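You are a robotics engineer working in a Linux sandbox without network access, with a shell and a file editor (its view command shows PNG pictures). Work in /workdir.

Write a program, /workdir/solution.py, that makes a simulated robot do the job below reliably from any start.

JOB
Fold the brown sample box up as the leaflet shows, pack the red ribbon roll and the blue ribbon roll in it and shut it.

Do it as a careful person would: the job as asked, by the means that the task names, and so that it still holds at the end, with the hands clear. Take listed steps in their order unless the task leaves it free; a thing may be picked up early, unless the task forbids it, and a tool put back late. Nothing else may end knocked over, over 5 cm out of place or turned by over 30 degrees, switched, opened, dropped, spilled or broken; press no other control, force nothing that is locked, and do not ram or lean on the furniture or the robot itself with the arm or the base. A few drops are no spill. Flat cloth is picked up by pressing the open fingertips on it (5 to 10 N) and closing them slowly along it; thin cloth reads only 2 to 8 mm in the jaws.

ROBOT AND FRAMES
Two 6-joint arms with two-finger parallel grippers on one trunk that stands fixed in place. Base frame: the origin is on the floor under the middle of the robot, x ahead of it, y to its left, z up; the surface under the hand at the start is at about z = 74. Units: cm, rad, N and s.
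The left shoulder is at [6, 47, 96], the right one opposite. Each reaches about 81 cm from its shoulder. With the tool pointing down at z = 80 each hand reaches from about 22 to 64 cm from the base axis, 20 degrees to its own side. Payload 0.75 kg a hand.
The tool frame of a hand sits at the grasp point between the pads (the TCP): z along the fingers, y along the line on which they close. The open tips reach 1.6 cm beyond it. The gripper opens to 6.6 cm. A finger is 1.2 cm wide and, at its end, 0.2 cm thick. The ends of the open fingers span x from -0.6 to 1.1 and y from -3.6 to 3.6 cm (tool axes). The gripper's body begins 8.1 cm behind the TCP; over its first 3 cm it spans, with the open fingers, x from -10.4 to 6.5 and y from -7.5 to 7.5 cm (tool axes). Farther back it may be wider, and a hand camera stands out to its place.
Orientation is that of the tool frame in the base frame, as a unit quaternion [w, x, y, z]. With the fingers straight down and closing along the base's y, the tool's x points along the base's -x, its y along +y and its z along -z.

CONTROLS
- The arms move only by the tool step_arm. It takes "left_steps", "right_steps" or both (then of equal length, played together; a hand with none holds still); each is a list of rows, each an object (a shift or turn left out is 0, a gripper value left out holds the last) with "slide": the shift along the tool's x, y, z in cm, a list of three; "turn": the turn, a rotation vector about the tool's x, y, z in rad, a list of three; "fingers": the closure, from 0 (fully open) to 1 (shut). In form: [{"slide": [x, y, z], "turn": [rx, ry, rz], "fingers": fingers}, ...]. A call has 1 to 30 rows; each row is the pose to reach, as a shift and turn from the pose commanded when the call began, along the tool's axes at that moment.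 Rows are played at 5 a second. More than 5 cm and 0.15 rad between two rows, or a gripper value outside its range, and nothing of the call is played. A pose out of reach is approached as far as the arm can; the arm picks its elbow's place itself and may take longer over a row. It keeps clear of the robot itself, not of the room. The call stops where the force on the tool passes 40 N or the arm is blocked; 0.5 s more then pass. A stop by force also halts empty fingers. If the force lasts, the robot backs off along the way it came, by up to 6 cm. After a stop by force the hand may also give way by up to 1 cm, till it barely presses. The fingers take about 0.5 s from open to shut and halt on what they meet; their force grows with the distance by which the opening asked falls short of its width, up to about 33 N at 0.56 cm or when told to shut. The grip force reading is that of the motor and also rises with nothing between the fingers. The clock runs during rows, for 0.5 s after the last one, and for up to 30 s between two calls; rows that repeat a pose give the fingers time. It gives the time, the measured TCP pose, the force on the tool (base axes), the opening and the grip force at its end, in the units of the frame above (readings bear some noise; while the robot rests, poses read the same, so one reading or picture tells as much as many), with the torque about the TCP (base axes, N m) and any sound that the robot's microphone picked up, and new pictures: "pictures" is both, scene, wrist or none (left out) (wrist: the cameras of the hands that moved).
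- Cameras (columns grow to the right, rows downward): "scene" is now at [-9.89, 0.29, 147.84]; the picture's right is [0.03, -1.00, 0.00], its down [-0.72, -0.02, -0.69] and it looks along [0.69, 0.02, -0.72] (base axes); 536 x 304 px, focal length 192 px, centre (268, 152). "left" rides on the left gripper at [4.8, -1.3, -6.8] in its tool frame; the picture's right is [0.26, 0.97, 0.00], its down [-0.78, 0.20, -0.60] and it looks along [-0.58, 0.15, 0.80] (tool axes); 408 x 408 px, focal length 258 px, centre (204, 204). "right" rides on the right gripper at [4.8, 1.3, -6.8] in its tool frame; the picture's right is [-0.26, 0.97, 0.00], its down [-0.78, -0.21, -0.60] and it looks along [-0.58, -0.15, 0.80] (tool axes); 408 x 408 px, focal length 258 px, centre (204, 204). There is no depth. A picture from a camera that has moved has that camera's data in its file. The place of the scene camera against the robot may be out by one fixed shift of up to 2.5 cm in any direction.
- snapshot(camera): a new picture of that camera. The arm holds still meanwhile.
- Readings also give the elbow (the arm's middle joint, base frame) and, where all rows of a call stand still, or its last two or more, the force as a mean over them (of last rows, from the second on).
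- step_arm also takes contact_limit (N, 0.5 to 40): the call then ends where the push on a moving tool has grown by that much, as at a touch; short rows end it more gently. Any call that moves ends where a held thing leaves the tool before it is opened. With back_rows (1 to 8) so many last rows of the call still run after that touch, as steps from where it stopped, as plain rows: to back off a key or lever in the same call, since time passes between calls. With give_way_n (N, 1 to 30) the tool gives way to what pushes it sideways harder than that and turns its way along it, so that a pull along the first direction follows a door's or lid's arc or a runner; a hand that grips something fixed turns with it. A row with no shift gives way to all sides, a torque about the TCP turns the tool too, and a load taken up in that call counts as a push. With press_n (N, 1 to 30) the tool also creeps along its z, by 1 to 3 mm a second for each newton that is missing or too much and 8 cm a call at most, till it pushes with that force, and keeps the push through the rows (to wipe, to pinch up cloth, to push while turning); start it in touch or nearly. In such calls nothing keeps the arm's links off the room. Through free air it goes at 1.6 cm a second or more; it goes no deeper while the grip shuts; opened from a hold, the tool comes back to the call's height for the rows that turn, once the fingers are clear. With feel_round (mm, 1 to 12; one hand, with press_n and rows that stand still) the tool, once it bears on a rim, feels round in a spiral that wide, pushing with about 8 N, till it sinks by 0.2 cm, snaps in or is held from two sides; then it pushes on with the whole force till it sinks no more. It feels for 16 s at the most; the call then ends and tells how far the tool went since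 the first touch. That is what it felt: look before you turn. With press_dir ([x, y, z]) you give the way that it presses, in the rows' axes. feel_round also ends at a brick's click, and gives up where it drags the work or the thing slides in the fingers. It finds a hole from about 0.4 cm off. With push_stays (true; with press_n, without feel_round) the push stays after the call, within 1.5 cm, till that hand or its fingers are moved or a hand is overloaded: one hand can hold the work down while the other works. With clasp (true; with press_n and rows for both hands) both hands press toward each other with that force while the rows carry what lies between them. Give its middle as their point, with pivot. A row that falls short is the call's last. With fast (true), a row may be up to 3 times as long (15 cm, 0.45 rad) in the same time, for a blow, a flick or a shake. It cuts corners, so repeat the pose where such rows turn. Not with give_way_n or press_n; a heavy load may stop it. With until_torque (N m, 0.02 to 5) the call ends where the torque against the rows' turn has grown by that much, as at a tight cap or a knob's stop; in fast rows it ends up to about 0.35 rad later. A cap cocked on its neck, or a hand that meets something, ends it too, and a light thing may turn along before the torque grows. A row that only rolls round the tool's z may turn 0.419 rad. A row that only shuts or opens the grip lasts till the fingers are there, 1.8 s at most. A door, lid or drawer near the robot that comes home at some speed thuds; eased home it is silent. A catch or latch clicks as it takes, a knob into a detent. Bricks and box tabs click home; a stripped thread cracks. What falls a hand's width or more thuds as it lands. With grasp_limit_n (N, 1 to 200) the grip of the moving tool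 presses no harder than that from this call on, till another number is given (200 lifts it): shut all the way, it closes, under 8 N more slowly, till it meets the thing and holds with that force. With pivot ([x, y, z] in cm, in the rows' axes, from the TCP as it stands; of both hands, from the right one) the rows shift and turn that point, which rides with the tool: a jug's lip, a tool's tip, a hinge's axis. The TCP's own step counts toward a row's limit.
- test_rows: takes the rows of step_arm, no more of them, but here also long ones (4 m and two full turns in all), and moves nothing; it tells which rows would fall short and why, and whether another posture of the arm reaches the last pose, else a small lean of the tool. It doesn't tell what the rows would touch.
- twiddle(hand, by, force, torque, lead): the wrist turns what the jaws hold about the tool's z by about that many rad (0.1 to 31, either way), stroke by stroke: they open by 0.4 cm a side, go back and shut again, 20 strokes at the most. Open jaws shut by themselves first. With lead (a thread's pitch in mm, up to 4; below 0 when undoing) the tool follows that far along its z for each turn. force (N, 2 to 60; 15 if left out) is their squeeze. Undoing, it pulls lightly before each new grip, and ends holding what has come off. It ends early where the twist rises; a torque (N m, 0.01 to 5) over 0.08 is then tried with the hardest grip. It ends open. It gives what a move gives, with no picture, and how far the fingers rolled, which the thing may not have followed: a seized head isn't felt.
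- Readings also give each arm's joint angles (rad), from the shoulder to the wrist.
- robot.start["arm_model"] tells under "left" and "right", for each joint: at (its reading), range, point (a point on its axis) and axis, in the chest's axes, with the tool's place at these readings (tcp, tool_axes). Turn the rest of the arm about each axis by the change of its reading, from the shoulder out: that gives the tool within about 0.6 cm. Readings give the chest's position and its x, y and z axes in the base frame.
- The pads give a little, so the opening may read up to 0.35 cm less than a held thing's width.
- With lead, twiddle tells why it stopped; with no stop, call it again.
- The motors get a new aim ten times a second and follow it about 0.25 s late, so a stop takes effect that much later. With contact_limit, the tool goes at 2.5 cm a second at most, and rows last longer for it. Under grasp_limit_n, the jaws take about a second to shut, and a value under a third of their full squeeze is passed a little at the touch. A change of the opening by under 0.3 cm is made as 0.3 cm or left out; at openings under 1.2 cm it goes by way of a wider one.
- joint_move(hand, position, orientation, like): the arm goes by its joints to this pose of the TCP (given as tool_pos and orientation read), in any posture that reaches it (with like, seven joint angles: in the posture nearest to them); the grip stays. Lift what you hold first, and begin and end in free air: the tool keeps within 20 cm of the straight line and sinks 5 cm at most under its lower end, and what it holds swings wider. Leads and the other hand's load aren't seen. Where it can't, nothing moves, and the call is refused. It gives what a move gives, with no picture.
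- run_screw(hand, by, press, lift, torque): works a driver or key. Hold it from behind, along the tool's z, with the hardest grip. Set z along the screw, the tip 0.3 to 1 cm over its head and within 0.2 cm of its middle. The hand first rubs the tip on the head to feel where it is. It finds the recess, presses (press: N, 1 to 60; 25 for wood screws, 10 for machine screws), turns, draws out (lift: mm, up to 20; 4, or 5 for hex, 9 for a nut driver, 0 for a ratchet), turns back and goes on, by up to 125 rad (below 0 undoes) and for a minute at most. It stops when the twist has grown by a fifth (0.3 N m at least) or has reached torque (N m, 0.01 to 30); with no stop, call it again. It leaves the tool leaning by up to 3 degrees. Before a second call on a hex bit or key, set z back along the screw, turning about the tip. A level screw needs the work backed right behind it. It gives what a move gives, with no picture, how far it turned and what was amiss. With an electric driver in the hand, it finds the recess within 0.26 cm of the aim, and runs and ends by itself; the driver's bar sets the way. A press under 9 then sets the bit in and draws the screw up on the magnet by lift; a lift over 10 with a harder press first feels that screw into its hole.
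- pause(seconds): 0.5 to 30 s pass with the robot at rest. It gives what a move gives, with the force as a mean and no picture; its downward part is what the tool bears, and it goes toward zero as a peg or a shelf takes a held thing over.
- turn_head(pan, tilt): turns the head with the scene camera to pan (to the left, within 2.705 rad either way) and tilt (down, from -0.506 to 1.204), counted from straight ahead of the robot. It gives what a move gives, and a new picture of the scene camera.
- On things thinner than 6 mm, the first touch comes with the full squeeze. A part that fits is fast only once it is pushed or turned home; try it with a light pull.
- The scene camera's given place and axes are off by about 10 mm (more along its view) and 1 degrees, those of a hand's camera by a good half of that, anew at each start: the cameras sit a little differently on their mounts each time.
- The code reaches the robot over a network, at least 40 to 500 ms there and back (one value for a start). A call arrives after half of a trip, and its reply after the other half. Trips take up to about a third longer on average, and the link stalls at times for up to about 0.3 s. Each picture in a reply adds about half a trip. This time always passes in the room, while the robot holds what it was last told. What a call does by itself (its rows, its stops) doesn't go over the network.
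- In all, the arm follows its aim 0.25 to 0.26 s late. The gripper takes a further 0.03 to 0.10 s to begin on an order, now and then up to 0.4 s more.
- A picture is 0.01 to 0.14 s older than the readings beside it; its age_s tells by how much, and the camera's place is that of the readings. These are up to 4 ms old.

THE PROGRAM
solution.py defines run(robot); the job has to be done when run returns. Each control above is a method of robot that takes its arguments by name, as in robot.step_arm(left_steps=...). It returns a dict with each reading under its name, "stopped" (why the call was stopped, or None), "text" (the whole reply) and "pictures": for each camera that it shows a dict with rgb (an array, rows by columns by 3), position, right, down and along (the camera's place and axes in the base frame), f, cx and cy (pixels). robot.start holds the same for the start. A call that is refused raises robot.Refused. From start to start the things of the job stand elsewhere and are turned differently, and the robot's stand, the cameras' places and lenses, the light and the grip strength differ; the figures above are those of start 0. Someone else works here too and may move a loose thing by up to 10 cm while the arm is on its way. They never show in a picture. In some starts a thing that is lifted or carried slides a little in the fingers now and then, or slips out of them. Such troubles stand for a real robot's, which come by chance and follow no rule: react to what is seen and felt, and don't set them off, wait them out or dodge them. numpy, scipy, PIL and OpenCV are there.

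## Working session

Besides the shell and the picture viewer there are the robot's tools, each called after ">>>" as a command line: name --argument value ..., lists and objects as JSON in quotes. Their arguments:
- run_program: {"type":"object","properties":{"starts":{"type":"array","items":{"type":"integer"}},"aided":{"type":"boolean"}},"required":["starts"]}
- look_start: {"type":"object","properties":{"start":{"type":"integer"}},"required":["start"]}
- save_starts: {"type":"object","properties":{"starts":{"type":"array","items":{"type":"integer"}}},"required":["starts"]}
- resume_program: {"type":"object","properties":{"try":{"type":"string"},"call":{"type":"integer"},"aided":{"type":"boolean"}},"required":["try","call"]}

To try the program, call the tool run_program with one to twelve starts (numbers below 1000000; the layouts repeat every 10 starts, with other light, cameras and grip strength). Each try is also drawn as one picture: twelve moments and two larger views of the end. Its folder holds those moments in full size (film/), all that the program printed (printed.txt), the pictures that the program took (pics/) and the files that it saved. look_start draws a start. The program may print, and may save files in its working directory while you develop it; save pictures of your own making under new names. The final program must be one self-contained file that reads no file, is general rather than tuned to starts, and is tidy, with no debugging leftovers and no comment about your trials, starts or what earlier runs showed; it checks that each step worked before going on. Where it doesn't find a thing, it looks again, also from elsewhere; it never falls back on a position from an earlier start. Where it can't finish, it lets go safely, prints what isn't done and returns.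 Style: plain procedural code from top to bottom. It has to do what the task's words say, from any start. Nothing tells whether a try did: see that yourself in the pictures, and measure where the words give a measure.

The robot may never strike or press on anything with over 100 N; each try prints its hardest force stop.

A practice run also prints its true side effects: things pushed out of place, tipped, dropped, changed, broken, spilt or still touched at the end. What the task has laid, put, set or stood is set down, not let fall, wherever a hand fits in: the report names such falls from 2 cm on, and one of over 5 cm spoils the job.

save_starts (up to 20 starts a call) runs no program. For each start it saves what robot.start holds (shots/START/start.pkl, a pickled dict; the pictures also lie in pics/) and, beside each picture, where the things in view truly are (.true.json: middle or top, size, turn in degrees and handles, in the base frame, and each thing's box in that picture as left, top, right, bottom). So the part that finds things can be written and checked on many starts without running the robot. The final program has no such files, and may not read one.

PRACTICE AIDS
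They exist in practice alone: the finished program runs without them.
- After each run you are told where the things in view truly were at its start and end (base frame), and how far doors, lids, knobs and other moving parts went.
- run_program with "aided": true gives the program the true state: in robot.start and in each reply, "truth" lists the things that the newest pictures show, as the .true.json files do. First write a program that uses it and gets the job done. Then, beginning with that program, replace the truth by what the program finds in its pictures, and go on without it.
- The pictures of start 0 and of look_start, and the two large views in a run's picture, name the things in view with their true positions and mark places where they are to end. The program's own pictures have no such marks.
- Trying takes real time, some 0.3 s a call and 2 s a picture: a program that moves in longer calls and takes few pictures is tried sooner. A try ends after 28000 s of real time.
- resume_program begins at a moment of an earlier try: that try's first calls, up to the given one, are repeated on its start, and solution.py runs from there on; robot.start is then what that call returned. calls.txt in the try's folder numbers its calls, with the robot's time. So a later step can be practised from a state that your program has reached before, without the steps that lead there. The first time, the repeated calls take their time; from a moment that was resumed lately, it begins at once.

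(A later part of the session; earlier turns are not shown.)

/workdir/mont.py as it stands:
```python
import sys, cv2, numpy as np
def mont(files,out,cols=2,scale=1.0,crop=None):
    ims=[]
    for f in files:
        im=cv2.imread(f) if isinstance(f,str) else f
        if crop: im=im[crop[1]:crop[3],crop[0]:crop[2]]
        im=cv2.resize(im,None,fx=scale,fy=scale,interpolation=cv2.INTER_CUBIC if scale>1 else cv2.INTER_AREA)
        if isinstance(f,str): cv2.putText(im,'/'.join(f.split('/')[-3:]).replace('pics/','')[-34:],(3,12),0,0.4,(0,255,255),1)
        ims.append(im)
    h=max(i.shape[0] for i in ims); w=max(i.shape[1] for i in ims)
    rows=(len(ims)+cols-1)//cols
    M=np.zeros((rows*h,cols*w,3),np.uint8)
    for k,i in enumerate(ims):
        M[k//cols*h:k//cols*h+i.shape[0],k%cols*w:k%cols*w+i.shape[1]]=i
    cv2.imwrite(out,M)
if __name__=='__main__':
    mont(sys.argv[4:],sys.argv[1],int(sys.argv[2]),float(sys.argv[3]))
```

>>> run_program --starts '[1]'

```text
start 1: the program ran to its end; ended at 13 s after 13 calls; force stops 0; side effects: none; picture: runs/003_start1/film.png
truly, at the start (base frame, cm): brown sample box middle [45.9, 3.9, 74.1], turned -178.0 degrees; ribbon roll middle [35.3, 30.0, 74.9], turned -91.0 degrees; brown sample box inside top [45.9, 3.8, 74.3], turned -178.0 degrees; ribbon roll middle [47.2, 32.2, 74.9], turned -73.0 degrees; brown sample box right front ear middle [35.4, 14.3, 74.1], turned to -0.0 degrees (shut 90.0, open 0.0); brown sample box inner wall middle [45.3, 20.1, 74.1], turned to 0.0 degrees (shut 90.0, open 0.0); brown sample box wall top middle [45.4, 17.3, 74.1], turned to -0.0 degrees (shut 90.0, open 0.0); brown sample box front wall middle [45.5, 14.6, 74.1], turned to -0.0 degrees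 (shut 90.0, open 0.0); brown sample box lid flap middle [47.2, -26.4, 74.1], turned to 0.0 degrees (shut 90.0, open 0.0); brown sample box right side middle [35.8, 3.5, 74.1], turned to -0.0 degrees (shut 90.0, open 0.0); brown sample box left front ear middle [55.6, 15.1, 74.1], turned to -0.0 degrees (shut 90.0, open 0.0); loom cam middle [45.8, -99.5, 74.6], turned 25.0 degrees
truly, at the end (base frame, cm): brown sample box middle [45.9, 3.9, 74.1], turned -178.0 degrees; ribbon roll middle [35.3, 30.0, 74.9], turned -91.0 degrees; brown sample box inside top [45.9, 3.8, 74.3], turned -178.0 degrees; ribbon roll middle [47.2, 32.2, 74.9], turned -73.0 degrees; brown sample box wall top middle [45.4, 17.3, 74.1], turned to -0.0 degrees (shut 90.0, open 0.0); brown sample box inner wall middle [45.3, 20.1, 74.1], turned to 0.0 degrees (shut 90.0, open 0.0); brown sample box right front ear middle [35.4, 14.3, 74.1], turned to -0.0 degrees (shut 90.0, open 0.0); brown sample box front wall middle [45.5, 14.6, 74.1], turned to -0.0 degrees (shut 90.0, open 0.0); brown sample box right side middle [35.8, 3.5, 74.1], turned to -0.0 degrees (shut 90.0, open 0.0); brown sample box left front ear middle [55.6, 15.1, 74.1], turned to -0.0 degrees (shut 90.0, open 0.0); brown sample box left side middle [56.0, 4.4, 74.1], turned to -0.0 degrees (shut 90.0, open 0.0); brown sample box right back ear middle [36.3, -7.0, 74.1], turned to 0.0 degrees (shut 90.0, open 0.0); brown sample box back wall middle [46.4, -6.7, 74.1], turned to -0.0 degrees (shut 90.0, open 0.0); brown sample box left back ear middle [56.5, -6.2, 74.1], turned to 0.0 degrees (shut 90.0, open 0.0); brown sample box lid flap middle [47.2, -26.4, 74.1], turned to 0.0 degrees (shut 90.0, open 0.0); box leaflet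 middle [75.4, 0.4, 87.3], turned -85.0 degrees
truly, parts that move: brown sample box right front ear turns from 90 (shut) to 0 (open) degrees: -0 at the start, -0 to -0 on the way, -0 at the end; brown sample box inner wall turns from 90 (shut) to 0 (open) degrees: 0 at the start, 0 to 0 on the way, 0 at the end; brown sample box wall top turns from 90 (shut) to 0 (open) degrees: -0 at the start, -0 to -0 on the way, -0 at the end; brown sample box front wall turns from 90 (shut) to 0 (open) degrees: -0 at the start, -0 to -0 on the way, -0 at the end; brown sample box lid flap turns from 90 (shut) to 0 (open) degrees: 0 at the start, 0 to 0 on the way, 0 at the end; brown sample box right side turns from 90 (shut) to 0 (open) degrees: -0 at the start, -0 to -0 on the way, -0 at the end; brown sample box left front ear turns from 90 (shut) to 0 (open) degrees: -0 at the start, -0 to -0 on the way, -0 at the end; brown sample box left side turns from 90 (shut) to 0 (open) degrees: -0 at the start, -0 to -0 on the way, -0 at the end
0.004]
right_force: [1.0, -0.2, 0.7]
right_moment: [0.05, 0.06, 0.01]
right_finger_gap: 6.6
right_grip_force: 0.1
right_joint angles: [-0.367, 0.106, 0.0, 1.878, -0.002, 1.185, -0.365]
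right_elbow: [14.49, -50.3, 125.19]
chest position: [0.01, 0.01, 95.98]
chest axes: [[1.0, 0.0, 0.0], [0.0, 1.0, 0.0], [0.0, 0.0, 1.0]]
head pan, tilt: [0.03, 0.915]
dict_keys(['stopped', 'text', 'taken', 'pictures']) taken
[40, 18, 95] t: 10.1
left_tool_pos: [39.97, 17.98, 93.32]
left_orientation: [-0.267, -0.004, 0.964, 0.012]
left_force: [10.7, -7.5, 0.1]
left_moment: [-0.02, -0.1, 0.06]
left_finger_gap: 6.6
left_grip_force: 0.0
left_joint angles: [0.586, 0.686, 0.0, 1.054, 0.284, 1.868, 0.613]
left_elbow: [25.68, 33.9, 115.51]
right_tool_pos: [39.6, -59.95, 93.18]
right_orientation: [-0.013, 0.002, 1.0, 0.004]
right_force: [-0.2, 0.0, 0.8]
right_moment: [0.06, 0.03, 0.04]
right_finger_gap: 6.6
right_grip_force: 0.0
right_joint angles: [-0.367, 0.106, 0.0, 1.878, -0.002, 1.185, -0.365]
right_elbow: [14.49, -50.3, 125.19]
chest position: [0.01, 0.01, 95.98]
chest axes: [[1.0, 0.0, 0.0], [0.0, 1.0, 0.0], [0.0, 0.0, 1.0]]
head pan, tilt: [0.03, 0.915]
dict_keys(['stopped', 'text', 'taken', 'pictures']) taken
refused it found no way there; nothing moved
t: 12.4
left_tool_pos: [39.82, 17.96, 93.41]
left_orientation: [-0.271, -0.002, 0.962, 0.011]
left_force: [8.9, -6.1, -0.4]
left_mean force: [8.26, -5.96, -0.97]
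left_moment: [0.12, 0.03, 0.05]
left_finger_gap: 0.0
left_grip_force: 24.4
left_joint angles: [0.586, 0.684, 0.0, 1.056, 0.291, 1.873, 0.611]
left_elbow: [25.6, 33.9, 115.49]
right_tool_pos: [39.6, -59.96, 93.18]
right_orientation: [-0.013, 0.002, 1.0, 0.004]
right_force: [0.0, 0.1, 1.2]
right_mean force: [0.13, 0.03, 0.16]
right_moment: [0.01, 0.07, 0.01]
right_finger_gap: 6.6
right_grip_force: 0.1
right_joint angles: [-0.367, 0.106, 0.0, 1.878, -0.002, 1.185, -0.365]
right_elbow: [14.49, -50.3, 125.19]
left joints allow a turn about the tool's z of: [3.665, -2.443]
chest position: [0.01, 0.01, 95.98]
chest axes: [[1.0, 0.0, 0.0], [0.0, 1.0, 0.0], [0.0, 0.0, 1.0]]
head pan, tilt: [0.03, 0.915]
{'stopped': None, 'text': 'left hand would fall short: row 2 (row 2: joint 2 at its end (1 is at the shoulder); short by 24.7 cm and 0.0 rad; no clear posture reaches the last pose from here)', 'left hand would fall short': 'row 2 (row 2: joint 2 at its end (1 is at the shoulder); short by 24.7 cm and 0.0 rad; no clear posture reaches the last pose from here)', 'pictures': {}}
```

```bash
cd /workdir; ls -R runs/003_start1 | head -60; cat runs/003_start1/calls.txt; grep -E "^\[|refused|left_tool|left_ori|left_force|^dict" runs/003_start1/printed.txt | cut -c1-700; python3 mont.py v/a.png 3 1.3 runs/003_start1/pics/*_left.png
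```

```text
runs/003_start1:
calls.txt
film
film.png
pics
printed.txt
solution.py

runs/003_start1/film:
00_0s.png
01_0s.png
02_6s.png
03_6s.png
04_6s.png
05_6s.png
06_12s.png
07_12s.png
08_12s.png
09_12s.png
10_13s.png
11_13s.png

runs/003_start1/pics:
000_left.json
000_left.png
000_right.json
000_right.png
000_scene.json
000_scene.png
002_left.json
002_left.png
004_left.json
004_left.png
007_left.json
007_left.png
009_left.json
009_left.png
011_left.json
011_left.png
013_left.json
013_left.png
013_scene.json
013_scene.png
1 1.6 s joint_move
2 1.8 s snapshot
3 3.7 s joint_move
4 4.0 s snapshot
5 5.9 s joint_move
6 6.2 s snapshot
7 7.8 s joint_move
8 8.1 s snapshot
9 10.1 s joint_move
10 10.3 s snapshot
11 12.4 s step_arm
12 12.8 s test_rows
dict_keys(['stopped', 'text', 't', 'left_tool_pos', 'left_orientation', 'left_force', 'left_moment', 'left_finger_gap', 'left_grip_force', 'left_joint angles', 'left_elbow', 'right_tool_pos', 'right_orientation', 'right_force', 'right_moment', 'right_finger_gap', 'right_grip_force', 'right_joint angles', 'right_elbow', 'chest position', 'chest axes', 'head pan, tilt', 'pictures', 'arm_model'])
['Refused', 'start']
[50, 14, 96] t: 1.6
left_tool_pos: [49.58, 14.46, 94.85]
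left_orientation: [0.287, 0.003, 0.958, 0.011]
left_force: [-5.2, 6.1, 0.9]
dict_keys(['stopped', 'text', 'taken', 'pictures']) taken
[52, 3, 98] t: 3.7
left_tool_pos: [51.9, 3.24, 96.64]
left_orientation: [0.291, 0.002, 0.957, 0.012]
left_force: [-10.5, 12.0, -2.7]
dict_keys(['stopped', 'text', 'taken', 'pictures']) taken
[52, 14, 90] t: 5.9
left_tool_pos: [51.63, 14.01, 87.92]
left_orientation: [0.285, 0.005, 0.958, 0.014]
left_force: [7.2, -7.3, -1.7]
dict_keys(['stopped', 'text', 'taken', 'pictures']) taken
[52, 3, 90] t: 7.8
left_tool_pos: [51.73, 3.36, 88.73]
left_orientation: [0.294, 0.001, 0.956, 0.011]
left_force: [-8.8, 10.1, 0.0]
dict_keys(['stopped', 'text', 'taken', 'pictures']) taken
[40, 18, 95] t: 10.1
left_tool_pos: [39.97, 17.98, 93.32]
left_orientation: [-0.267, -0.004, 0.964, 0.012]
left_force: [10.7, -7.5, 0.1]
dict_keys(['stopped', 'text', 'taken', 'pictures']) taken
refused it found no way there; nothing moved
left_tool_pos: [39.82, 17.96, 93.41]
left_orientation: [-0.271, -0.002, 0.962, 0.011]
left_force: [8.9, -6.1, -0.4]
```

View /workdir/v/a.png

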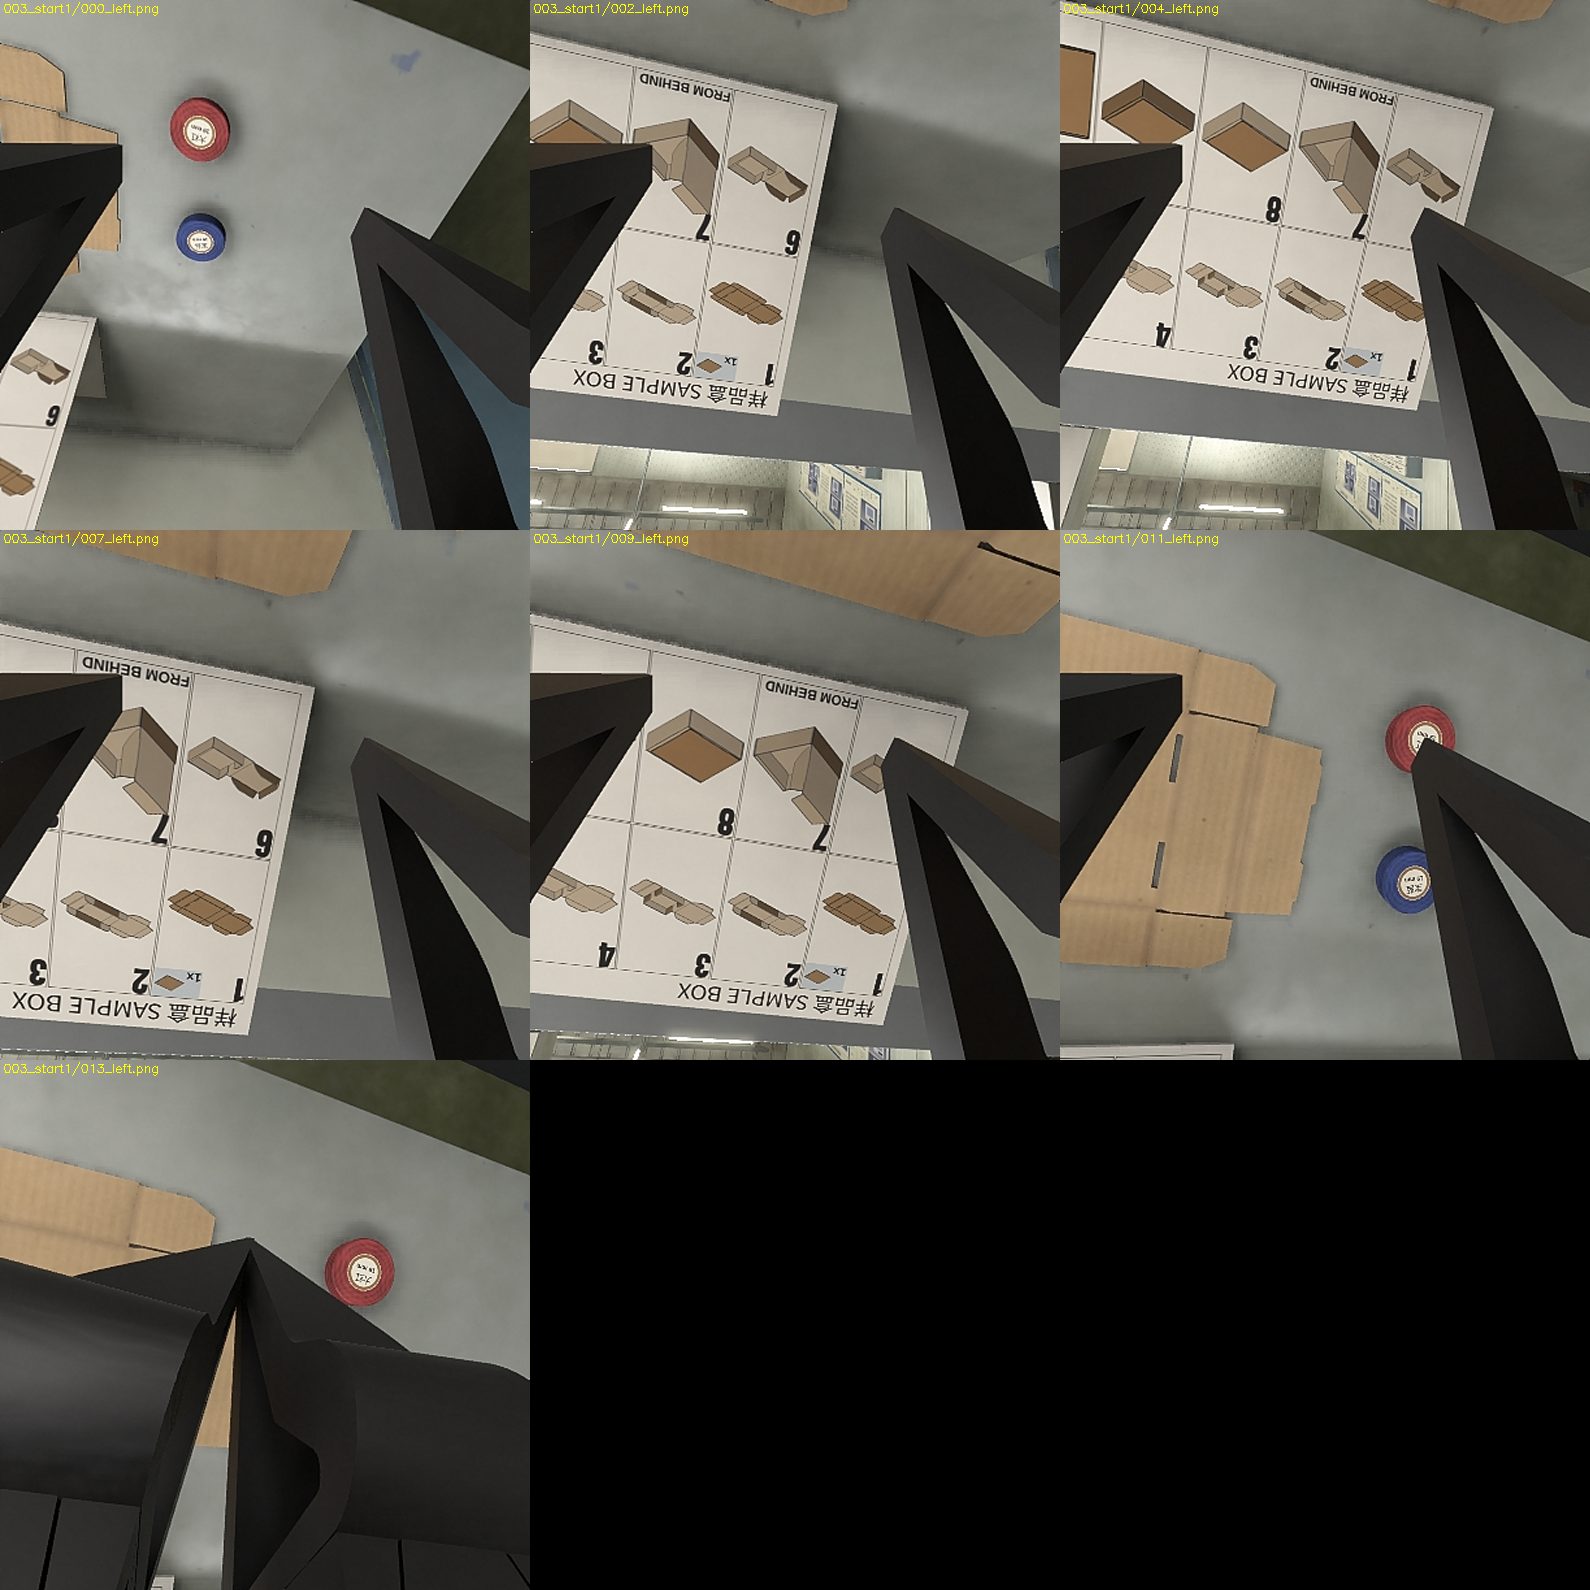

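```bash
cd /workdir; cat > solution.py <<'E'
import numpy as np, json
from scipy.spatial.transform import Rotation as Rot
def q2R(q): return Rot.from_quat([q[1],q[2],q[3],q[0]]).as_matrix()
def R2q(R):
    q=Rot.from_matrix(R).as_quat(); return [float(q[3]),float(q[0]),float(q[1]),float(q[2])]
DOWN=np.diag([-1.,1,-1])
def ori(yaw=0,pitch=0):
    return Rot.from_euler('z',yaw,degrees=True).as_matrix()@Rot.from_euler('y',-pitch,degrees=True).as_matrix()@DOWN
def run(robot):
    for h,L in [('left',[([62,12,96],ori(-10,45)),([64,6,96],ori(-10,45)),([63,10,85],ori(-10,45)),([63,3,85],ori(-10,45)),([40,35,100],ori(0,0))]),
       ('right',[([62,-12,96],ori(10,45)),([64,-5,96],ori(10,45)),([63,-10,85],ori(10,45))])]:
      for p,R in L:
        try:
            r=robot.joint_move(hand=h,position=p,orientation=R2q(R))
            r=robot.snapshot(camera=h)
        except robot.Refused as e: print(p,'refused',e)
E
```

```text
(no output)
```

>>> run_program --starts '[1]'

```text
start 1: the program ran to its end; ended at 15 s after 15 calls; force stops 0; side effects: none; picture: runs/004_start1/film.png
truly, at the start (base frame, cm): brown sample box middle [45.9, 3.9, 74.1], turned -178.0 degrees; ribbon roll middle [35.3, 30.0, 74.9], turned -91.0 degrees; brown sample box inside top [45.9, 3.8, 74.3], turned -178.0 degrees; ribbon roll middle [47.2, 32.2, 74.9], turned -73.0 degrees; brown sample box right front ear middle [35.4, 14.3, 74.1], turned to -0.0 degrees (shut 90.0, open 0.0); brown sample box inner wall middle [45.3, 20.1, 74.1], turned to 0.0 degrees (shut 90.0, open 0.0); brown sample box wall top middle [45.4, 17.3, 74.1], turned to -0.0 degrees (shut 90.0, open 0.0); brown sample box front wall middle [45.5, 14.6, 74.1], turned to -0.0 degrees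 (shut 90.0, open 0.0); brown sample box lid flap middle [47.2, -26.4, 74.1], turned to 0.0 degrees (shut 90.0, open 0.0); brown sample box right side middle [35.8, 3.5, 74.1], turned to -0.0 degrees (shut 90.0, open 0.0); brown sample box left front ear middle [55.6, 15.1, 74.1], turned to -0.0 degrees (shut 90.0, open 0.0); loom cam middle [45.8, -99.5, 74.6], turned 25.0 degrees
truly, at the end (base frame, cm): brown sample box middle [45.9, 3.9, 74.1], turned -178.0 degrees; ribbon roll middle [35.3, 30.0, 74.9], turned -91.0 degrees; brown sample box inside top [45.9, 3.8, 74.3], turned -178.0 degrees; ribbon roll middle [47.2, 32.2, 74.9], turned -73.0 degrees; brown sample box left back ear middle [56.5, -6.2, 74.1], turned to 0.0 degrees (shut 90.0, open 0.0); brown sample box left lid wing middle [55.9, -16.7, 74.1], turned to 0.0 degrees (shut 90.0, open 0.0); box leaflet middle [75.4, 0.4, 87.3], turned -85.0 degrees; brown sample box left side middle [56.0, 4.4, 74.1], turned to -0.0 degrees (shut 90.0, open 0.0); brown sample box back wall middle [46.4, -6.7, 74.1], turned to -0.0 degrees (shut 90.0, open 0.0); brown sample box lid middle [46.8, -16.8, 74.1], turned to 0.0 degrees (shut 90.0, open 0.0); brown sample box lid flap middle [47.2, -26.4, 74.1], turned to 0.0 degrees (shut 90.0, open 0.0); brown sample box left front ear middle [55.6, 15.1, 74.1], turned to -0.0 degrees (shut 90.0, open 0.0); brown sample box right lid wing middle [37.7, -17.5, 74.1], turned to 0.0 degrees (shut 90.0, open 0.0); brown sample box right back ear middle [36.3, -7.0, 74.1], turned to 0.0 degrees (shut 90.0, open 0.0); brown sample box inner wall middle [45.3, 20.1, 74.1], turned to 0.0 degrees (shut 90.0, open 0.0); brown sample box front wall middle [45.5, 14.6, 74.1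], turned to -0.0 degrees (shut 90.0, open 0.0)
truly, parts that move: brown sample box right front ear turns from 90 (shut) to 0 (open) degrees: -0 at the start, -0 to -0 on the way, -0 at the end; brown sample box inner wall turns from 90 (shut) to 0 (open) degrees: 0 at the start, 0 to 0 on the way, 0 at the end; brown sample box wall top turns from 90 (shut) to 0 (open) degrees: -0 at the start, -0 to -0 on the way, -0 at the end; brown sample box front wall turns from 90 (shut) to 0 (open) degrees: -0 at the start, -0 to -0 on the way, -0 at the end; brown sample box lid flap turns from 90 (shut) to 0 (open) degrees: 0 at the start, 0 to 0 on the way, 0 at the end; brown sample box right side turns from 90 (shut) to 0 (open) degrees: -0 at the start, -0 to -0 on the way, -0 at the end; brown sample box left front ear turns from 90 (shut) to 0 (open) degrees: -0 at the start, -0 to -0 on the way, -0 at the end; brown sample box left side turns from 90 (shut) to 0 (open) degrees: -0 at the start, -0 to -0 on the way, -0 at the end
[64, -5, 96] refused it found no way there; nothing moved
```

```bash
cd /workdir; ls runs/004_start1/pics; python3 -c "
import cv2,glob
from mont import mont
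fs=[f for f in sorted(glob.glob('runs/004_start1/pics/*.png')) if '000_' not in f]
mont([cv2.rotate(cv2.imread(f),cv2.ROTATE_180) for f in fs if '010' not in f][:7],'v/a.png',3,1.4)"
```

```text
000_left.json
000_left.png
000_right.json
000_right.png
000_scene.json
000_scene.png
002_left.json
002_left.png
004_left.json
004_left.png
007_left.json
007_left.png
009_left.json
009_left.png
011_left.json
011_left.png
014_right.json
014_right.png
017_right.json
017_right.png
```

View /workdir/v/a.png

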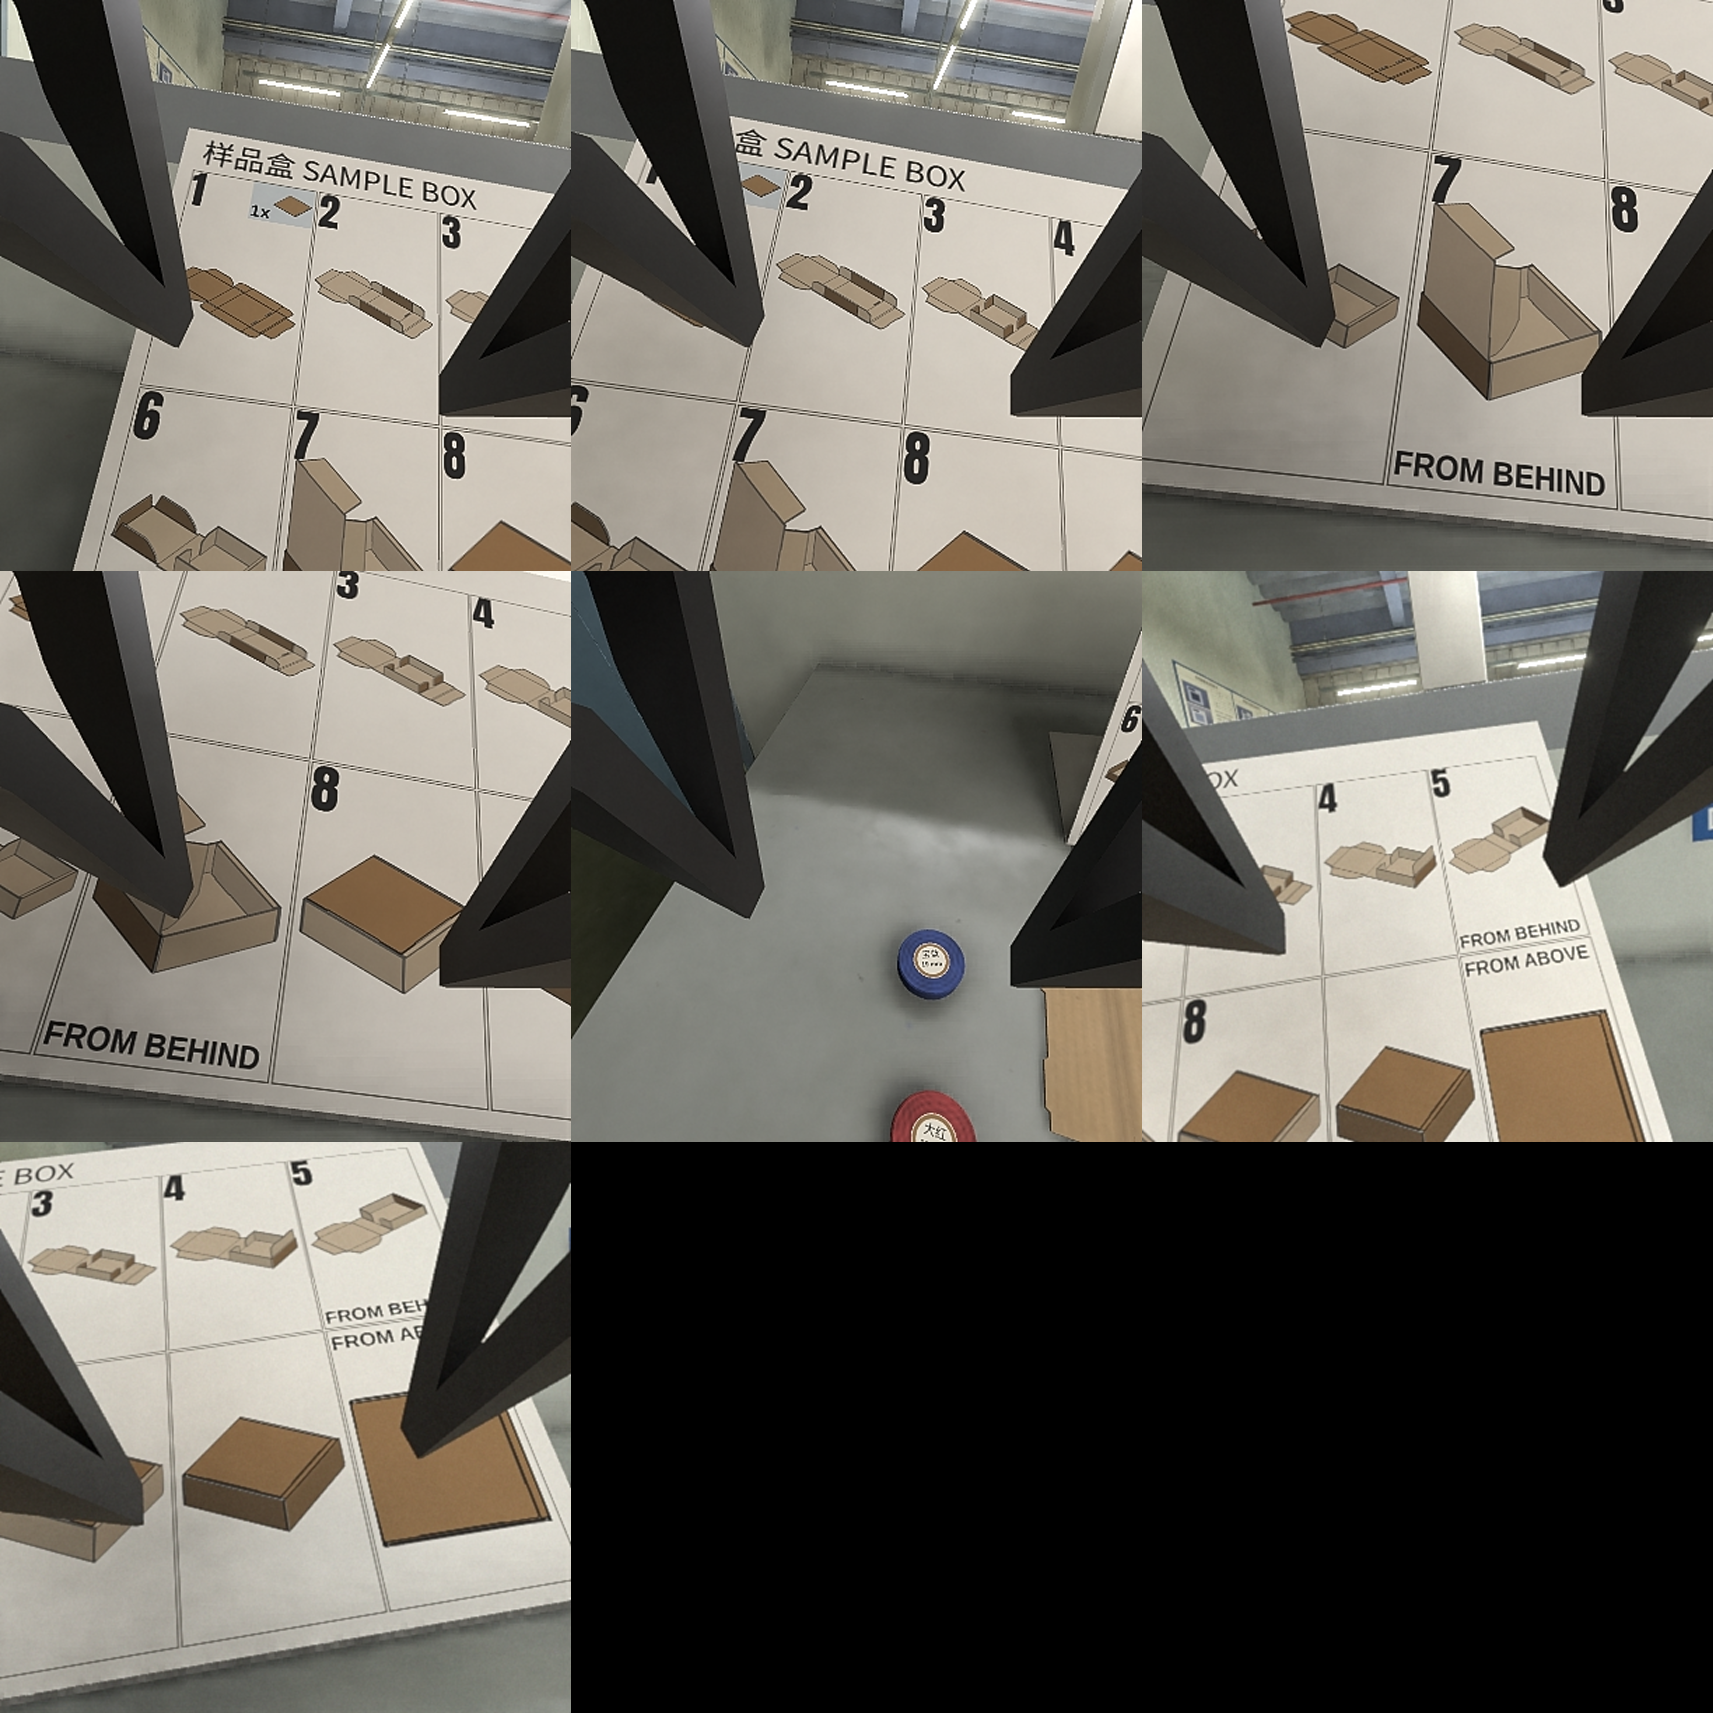

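View /workdir/runs/004_start1/film.png

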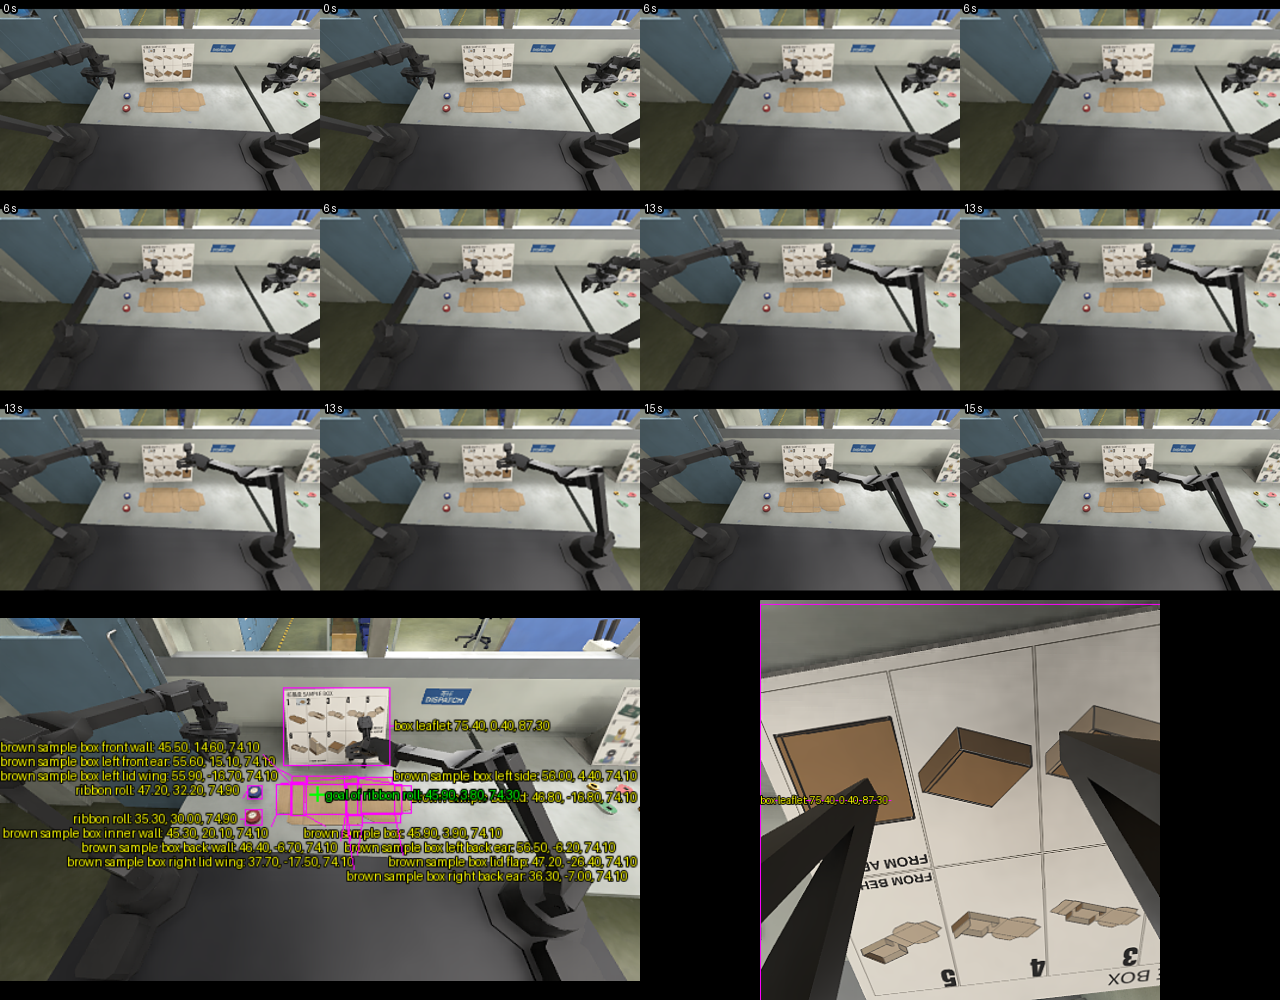

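```bash
cd /workdir; pip list 2>/dev/null | head -40
cat > dev.py <<'E'
import numpy as np, pickle, cv2
from scipy.spatial.transform import Rotation as Rot
np.set_printoptions(precision=2,suppress=True,linewidth=160)
def q2R(q): return Rot.from_quat([q[1],q[2],q[3],q[0]]).as_matrix()
def R2q(R):
    q=Rot.from_matrix(R).as_quat(); return [float(q[3]),float(q[0]),float(q[1]),float(q[2])]
def rv(v): return Rot.from_rotvec(v).as_matrix()
def lg(R): return Rot.from_matrix(R).as_rotvec()
def Rx(a): return rv([np.radians(a),0,0])
def Ry(a): return rv([0,np.radians(a),0])
def Rz(a): return rv([0,0,np.radians(a)])
A=lambda *a: np.array(a,float)
DOWN=np.diag([-1.,1,-1])
def ori(yaw=0,pitch=0,roll=0): return Rz(yaw)@Ry(-pitch)@DOWN@Rz(roll)
class S: pass
G=S(); G.log=[]; G.cmd={}; G.f={'left':0,'right':0}
def call(name,**k):
    r=getattr(G.robot,name)(**k)
    if 't' in r: G.r=r
    G.log.append((name,k,{h:(c[0].copy(),c[1].copy()) for h,c in G.cmd.items()},r))
    if r.get('truth'): G.truth.update({t['name'].replace('brown sample box','').strip():t for t in r['truth']})
    if r.get('stopped'): print('STOP',name,r['stopped'])
    return r
def begin(robot):
    G.robot=robot; G.r=robot.start; G.truth={}
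    G.log.append(('start',{},{},robot.start))
    if robot.start.get('truth'): G.truth.update({t['name'].replace('brown sample box','').strip():t for t in robot.start['truth']})
    for h in('left','right'):
        p,R=pose(h); G.cmd[h]=(p+A(0,0,1),R)
def save(): pickle.dump(G.log,open('log.pkl','wb'))
def pose(h): return A(*G.r[h+'_tool_pos']),q2R(G.r[h+'_orientation'])
def jm(h,p,R):
    old=G.cmd[h]; G.cmd[h]=(A(*p),R)
    try: return call('joint_move',hand=h,position=[float(x) for x in p],orientation=R2q(R))
    except G.robot.Refused as e:
        G.cmd[h]=old; print('refused',h,p,e)
def interp(p0,R0,way,dl,da):
    out=[]
    for p,R in way:
        p=A(*p); w=lg(R0.T@R); n=max(1,int(np.ceil(max(np.linalg.norm(p-p0)/dl,np.linalg.norm(w)/da))))
        out+=[(p0+(p-p0)*i/n,R0@rv(w*i/n)) for i in range(1,n+1)]
        p0,R0=p,R
    return out
def go(h,way,dl=3.,da=.12,f=None,hold=0,**k):
    rows=interp(*G.cmd[h],way,dl,da); rows+=[rows[-1]]*hold
    if f is not None: G.f[h]=f
    for i in range(0,len(rows),30):
        p0,R0=G.cmd[h]; ch=rows[i:i+30]
        st=[{'slide':(R0.T@(p-p0)).tolist(),'turn':lg(R0.T@R).tolist(),'fingers':G.f[h]} for p,R in ch]
        G.cmd[h]=ch[-1]
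        r=call('step_arm',**{h+'_steps':st},**k)
        if r['stopped']: break
    return r
def rep(h,tag=''):
    p,R=pose(h); c,Rc=G.cmd[h]
    print(tag,h[0],'p',p,'p-c',p-c,'rot',np.degrees(lg(R@Rc.T)).round(1),'F',A(*G.r[h+'_force']).round(1),'gap',G.r[h+'_finger_gap'])
def snap(c): return call('snapshot',camera=c)
SH={'left side':'LS','right side':'RS','left front ear':'LFE','right front ear':'RFE','left back ear':'LBE','right back ear':'RBE','front wall':'FW','wall top':'WT','inner wall':'IW','back wall':'BW','lid':'LID','left lid wing':'LW','right lid wing':'RW','lid flap':'FL'}
def tr(tag='',cam='scene'):
    r=snap(cam); T={t['name'].replace('brown sample box','').strip():t for t in r.get('truth',[])}
    b=T.get('',{})
    print(tag,'box',b.get('centre'),b.get('yaw'),b.get('tilt'),' '.join(f"{SH[n]}={T[n]['now']:.0f}" for n in SH if n in T and abs(T[n]['now'])>.5),'unseen',[SH[n] for n in SH if n not in T])
E
cat > mk.sh <<'E'
#!/bin/bash
cat dev.py "$@" > solution.py
E
chmod +x mk.sh
cat > e1.py <<'E'
def run(robot):
    begin(robot)
    try:
        for h,s in (('left',1),('right',-1)):
            for p,R in [((40,8*s,98),ori(-50*s,0)),((44,-2*s,95),ori(-55*s,15)),((36,12*s,92),ori(0,-20)),((38,5*s,88),ori(-90*s,10)),((40,15*s,90),ori(-90*s,-15)),((42,10*s,84),ori(-30*s,20)),((40,10*s,82),ori(-60*s,30,90*s)),((40,10*s,82),ori(-60*s,30,-90*s)),((38,14*s,90),ori(90*s,-5)),((44,10*s,80),ori(-90*s,45))]:
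                p=A(*p)+A(0,0,0)
                if jm(h,p,R): rep(h); snap(h)
            jm(h,(35,35*s,100),ori(0,0))
        h='left'
        jm(h,(38,22,82),ori(-40,20)); go(h,[((31,22,82),ori(-40,20))],f=1); rep(h)
        for z in np.arange(79,72.9,-.5):
            go(h,[((31,22,z),ori(-40,20))]); rep(h,f'z{z}')
        for z in np.arange(73.5,79,.5):
            go(h,[((31,22,z),ori(-40,20))]); rep(h,f'z{z}')
        for x in list(np.arange(31.2,32.9,.2))+list(np.arange(32.6,30.9,-.2)):
            go(h,[((x,22,79),ori(-40,20))]); rep(h,f'x{x:.1f}')
        go(h,[((31,22,73),ori(-40,20))],contact_limit=5); print(G.r['text'][:400])
        go(h,[(G.cmd[h][0]+A(0,0,4),ori(-40,20))]); rep(h)
    finally: save()
E
./mk.sh e1.py
```

```text
(no output)
```

>>> run_program --starts '[1]' --aided true

```text
start 1: the program ran to its end; ended at 107 s after 88 calls; force stops 2, the hardest at 54 N; side effects: none; picture: runs/005_start1/film.png
truly, at the start (base frame, cm): brown sample box middle [45.9, 3.9, 74.1], turned -178.0 degrees; ribbon roll middle [35.3, 30.0, 74.9], turned -91.0 degrees; brown sample box inside top [45.9, 3.8, 74.3], turned -178.0 degrees; ribbon roll middle [47.2, 32.2, 74.9], turned -73.0 degrees; brown sample box right front ear middle [35.4, 14.3, 74.1], turned to -0.0 degrees (shut 90.0, open 0.0); brown sample box inner wall middle [45.3, 20.1, 74.1], turned to 0.0 degrees (shut 90.0, open 0.0); brown sample box wall top middle [45.4, 17.3, 74.1], turned to -0.0 degrees (shut 90.0, open 0.0); brown sample box front wall middle [45.5, 14.6, 74.1], turned to -0.0 degrees (shut 90.0, open 0.0); brown sample box lid flap middle [47.2, -26.4, 74.1], turned to 0.0 degrees (shut 90.0, open 0.0); brown sample box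 right side middle [35.8, 3.5, 74.1], turned to -0.0 degrees (shut 90.0, open 0.0); brown sample box left front ear middle [55.6, 15.1, 74.1], turned to -0.0 degrees (shut 90.0, open 0.0); loom cam middle [45.8, -99.5, 74.6], turned 25.0 degrees
truly, at the end (base frame, cm): brown sample box middle [45.9, 3.9, 74.1], turned -178.0 degrees; brown sample box inside top [45.9, 3.8, 74.3], turned -178.0 degrees; ribbon roll middle [47.2, 32.2, 74.9], turned -73.0 degrees; brown sample box right front ear middle [35.4, 14.3, 74.1], turned to -0.0 degrees (shut 90.0, open 0.0); brown sample box inner wall middle [45.3, 20.1, 74.1], turned to 0.0 degrees (shut 90.0, open 0.0); brown sample box wall top middle [45.4, 17.3, 74.1], turned to -0.0 degrees (shut 90.0, open 0.0); brown sample box front wall middle [45.5, 14.6, 74.1], turned to -0.0 degrees (shut 90.0, open 0.0); brown sample box right side middle [35.8, 3.5, 74.1], turned to -0.0 degrees (shut 90.0, open 0.0); brown sample box left front ear middle [55.6, 15.1, 74.1], turned to -0.0 degrees (shut 90.0, open 0.0); brown sample box lid flap middle [47.2, -26.4, 74.1], turned to 0.0 degrees (shut 90.0, open 0.0); brown sample box right back ear middle [36.3, -7.0, 74.1], turned to 0.0 degrees (shut 90.0, open 0.0); brown sample box right lid wing middle [37.7, -17.5, 74.1], turned to 0.0 degrees (shut 90.0, open 0.0); brown sample box left side middle [56.0, 4.4, 74.1], turned to -0.0 degrees (shut 90.0, open 0.0); brown sample box lid middle [46.8, -16.8, 74.1], turned to 0.0 degrees (shut 90.0, open 0.0); brown sample box back wall middle [46.4, -6.7, 74.1], turned to -0.0 degrees (shut 90.0, open 0.0); brown sample box left lid wing middle [55.9, -16.7, 74.1], turned to 0.0 degrees (shut 90.0, open 0.0)
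truly, parts that move: brown sample box right front ear turns from 90 (shut) to 0 (open) degrees: -0 at the start, -0 to -0 on the way, -0 at the end; brown sample box inner wall turns from 90 (shut) to 0 (open) degrees: 0 at the start, 0 to 0 on the way, 0 at the end; brown sample box wall top turns from 90 (shut) to 0 (open) degrees: -0 at the start, -0 to -0 on the way, -0 at the end; brown sample box front wall turns from 90 (shut) to 0 (open) degrees: -0 at the start, -0 to -0 on the way, -0 at the end; brown sample box lid flap turns from 90 (shut) to 0 (open) degrees: 0 at the start, 0 to 0 on the way, 0 at the end; brown sample box right side turns from 90 (shut) to 0 (open) degrees: -0 at the start, -0 to -0 on the way, -0 at the end; brown sample box left front ear turns from 90 (shut) to 0 (open) degrees: -0 at the start, -0 to -0 on the way, -0 at the end; brown sample box right back ear turns from 90 (shut) to 0 (open) degrees: 0 at the start, 0 to 0 on the way, 0 at the end
7   0.36  2.42] rot [ 1.3 -0.9  0.2] F [ 0.4  0.8 -4.8] gap 0.0
z78.5 l p [30.24 22.41 80.86] p-c [-0.76  0.41  2.36] rot [ 1.4 -0.8  0.3] F [ 0.3  0.1 -4.6] gap 0.0
x31.2 l p [30.27 22.35 81.36] p-c [-0.93  0.35  2.36] rot [ 1.5 -0.9  0. ] F [-0.6  0.2 -5.2] gap 0.0
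x31.4 l p [30.43 22.34 81.46] p-c [-0.97  0.34  2.46] rot [ 1.3 -0.9  0. ] F [-1.8 -0.3 -4.5] gap 0.0
x31.6 l p [30.64 22.27 81.59] p-c [-0.96  0.27  2.59] rot [ 1.3 -1.  -0.1] F [-1.5  0.  -3.7] gap 0.0
x31.8 l p [30.88 22.12 81.74] p-c [-0.92  0.12  2.74] rot [ 1.  -1.2 -0.1] F [-3.5  3.7 -1.2] gap 0.0
x32.0 l p [31.15 22.09 81.87] p-c [-0.85  0.09  2.87] rot [ 0.8 -1.4 -0. ] F [-4.6  2.9  1.2] gap 0.0
x32.2 l p [31.35 22.14 81.96] p-c [-0.85  0.14  2.96] rot [ 0.8 -1.4 -0. ] F [-4.3  3.5 -0.6] gap 0.0
x32.4 l p [31.46 22.04 82.03] p-c [-0.94  0.04  3.03] rot [ 0.8 -1.4 -0. ] F [-4.5  2.5  1.6] gap 0.0
x32.6 l p [31.69 22.03 82.09] p-c [-0.91  0.03  3.09] rot [ 0.8 -1.4 -0. ] F [-4.1  2.2  1.4] gap 0.0
x32.8 l p [31.9  22.04 82.04] p-c [-0.9   0.04  3.04] rot [ 0.8 -1.4 -0.2] F [-4.7  2.6  1.3] gap 0.0
x32.6 l p [31.92 22.03 82.05] p-c [-0.68  0.03  3.05] rot [ 0.7 -1.5 -0.2] F [-2.6  3.   1.7] gap 0.0
x32.4 l p [31.97 22.04 82.06] p-c [-0.43  0.04  3.06] rot [ 0.7 -1.6 -0.1] F [ 2.1 -0.8  0.6] gap 0.0
x32.2 l p [31.9  22.09 82.  ] p-c [-0.3   0.09  3.  ] rot [ 0.8 -1.6  0.2] F [ 3.2 -2.7 -0.9] gap 0.0
x32.0 l p [31.65 22.07 81.9 ] p-c [-0.35  0.07  2.9 ] rot [ 0.8 -1.5  0.2] F [ 4.8 -3.7 -2.4] gap 0.0
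x31.8 l p [31.41 22.07 81.81] p-c [-0.39  0.07  2.81] rot [ 1.  -1.4  0.2] F [ 4.2 -3.3 -2.2] gap 0.0
x31.6 l p [31.19 22.1  81.71] p-c [-0.41  0.1   2.71] rot [ 1.1 -1.4  0.3] F [ 5.5 -2.8 -2.6] gap 0.0
x31.4 l p [31.03 22.11 81.69] p-c [-0.37  0.11  2.69] rot [ 1.1 -1.3  0.4] F [ 4.9 -4.2 -3. ] gap 0.0
x31.2 l p [30.83 22.09 81.68] p-c [-0.37  0.09  2.68] rot [ 1.1 -1.4  0.3] F [ 5.8 -3.7 -3. ] gap 0.0
x31.0 l p [30.62 21.98 81.71] p-c [-0.38 -0.02  2.71] rot [ 1.  -1.3  0.1] F [ 4.  -2.7 -2.8] gap 0.0
t: 105.3
left_tool_pos: [30.83, 21.9, 76.32]
left_orientation: [0.178, 0.339, 0.922, -0.05]
left_force: [-0.9, -0.7, 2.0]
left_moment: [0.07, -0.06, -0.03]
left_finger_gap: 0.0
left_grip_force: 0.2
left_joint angles: [0.831, 0.344, 0.0, 2.368, -0.85, 0.096, 0.96]
left_elbow: [16.6, 35.4, 122.2]
right_tool_pos: [34.86, -34.93, 99.25]
right_orientation: [-0.011, -0.004, 1.0, -0.003]
right_force: [-0
 l p [30.57 22.22 79.58] p-c [-0.43  0.22  2.58] rot [ 1.  -1.4  0.3] F [ 3.  -3.3 -4.4] gap 0.0
```

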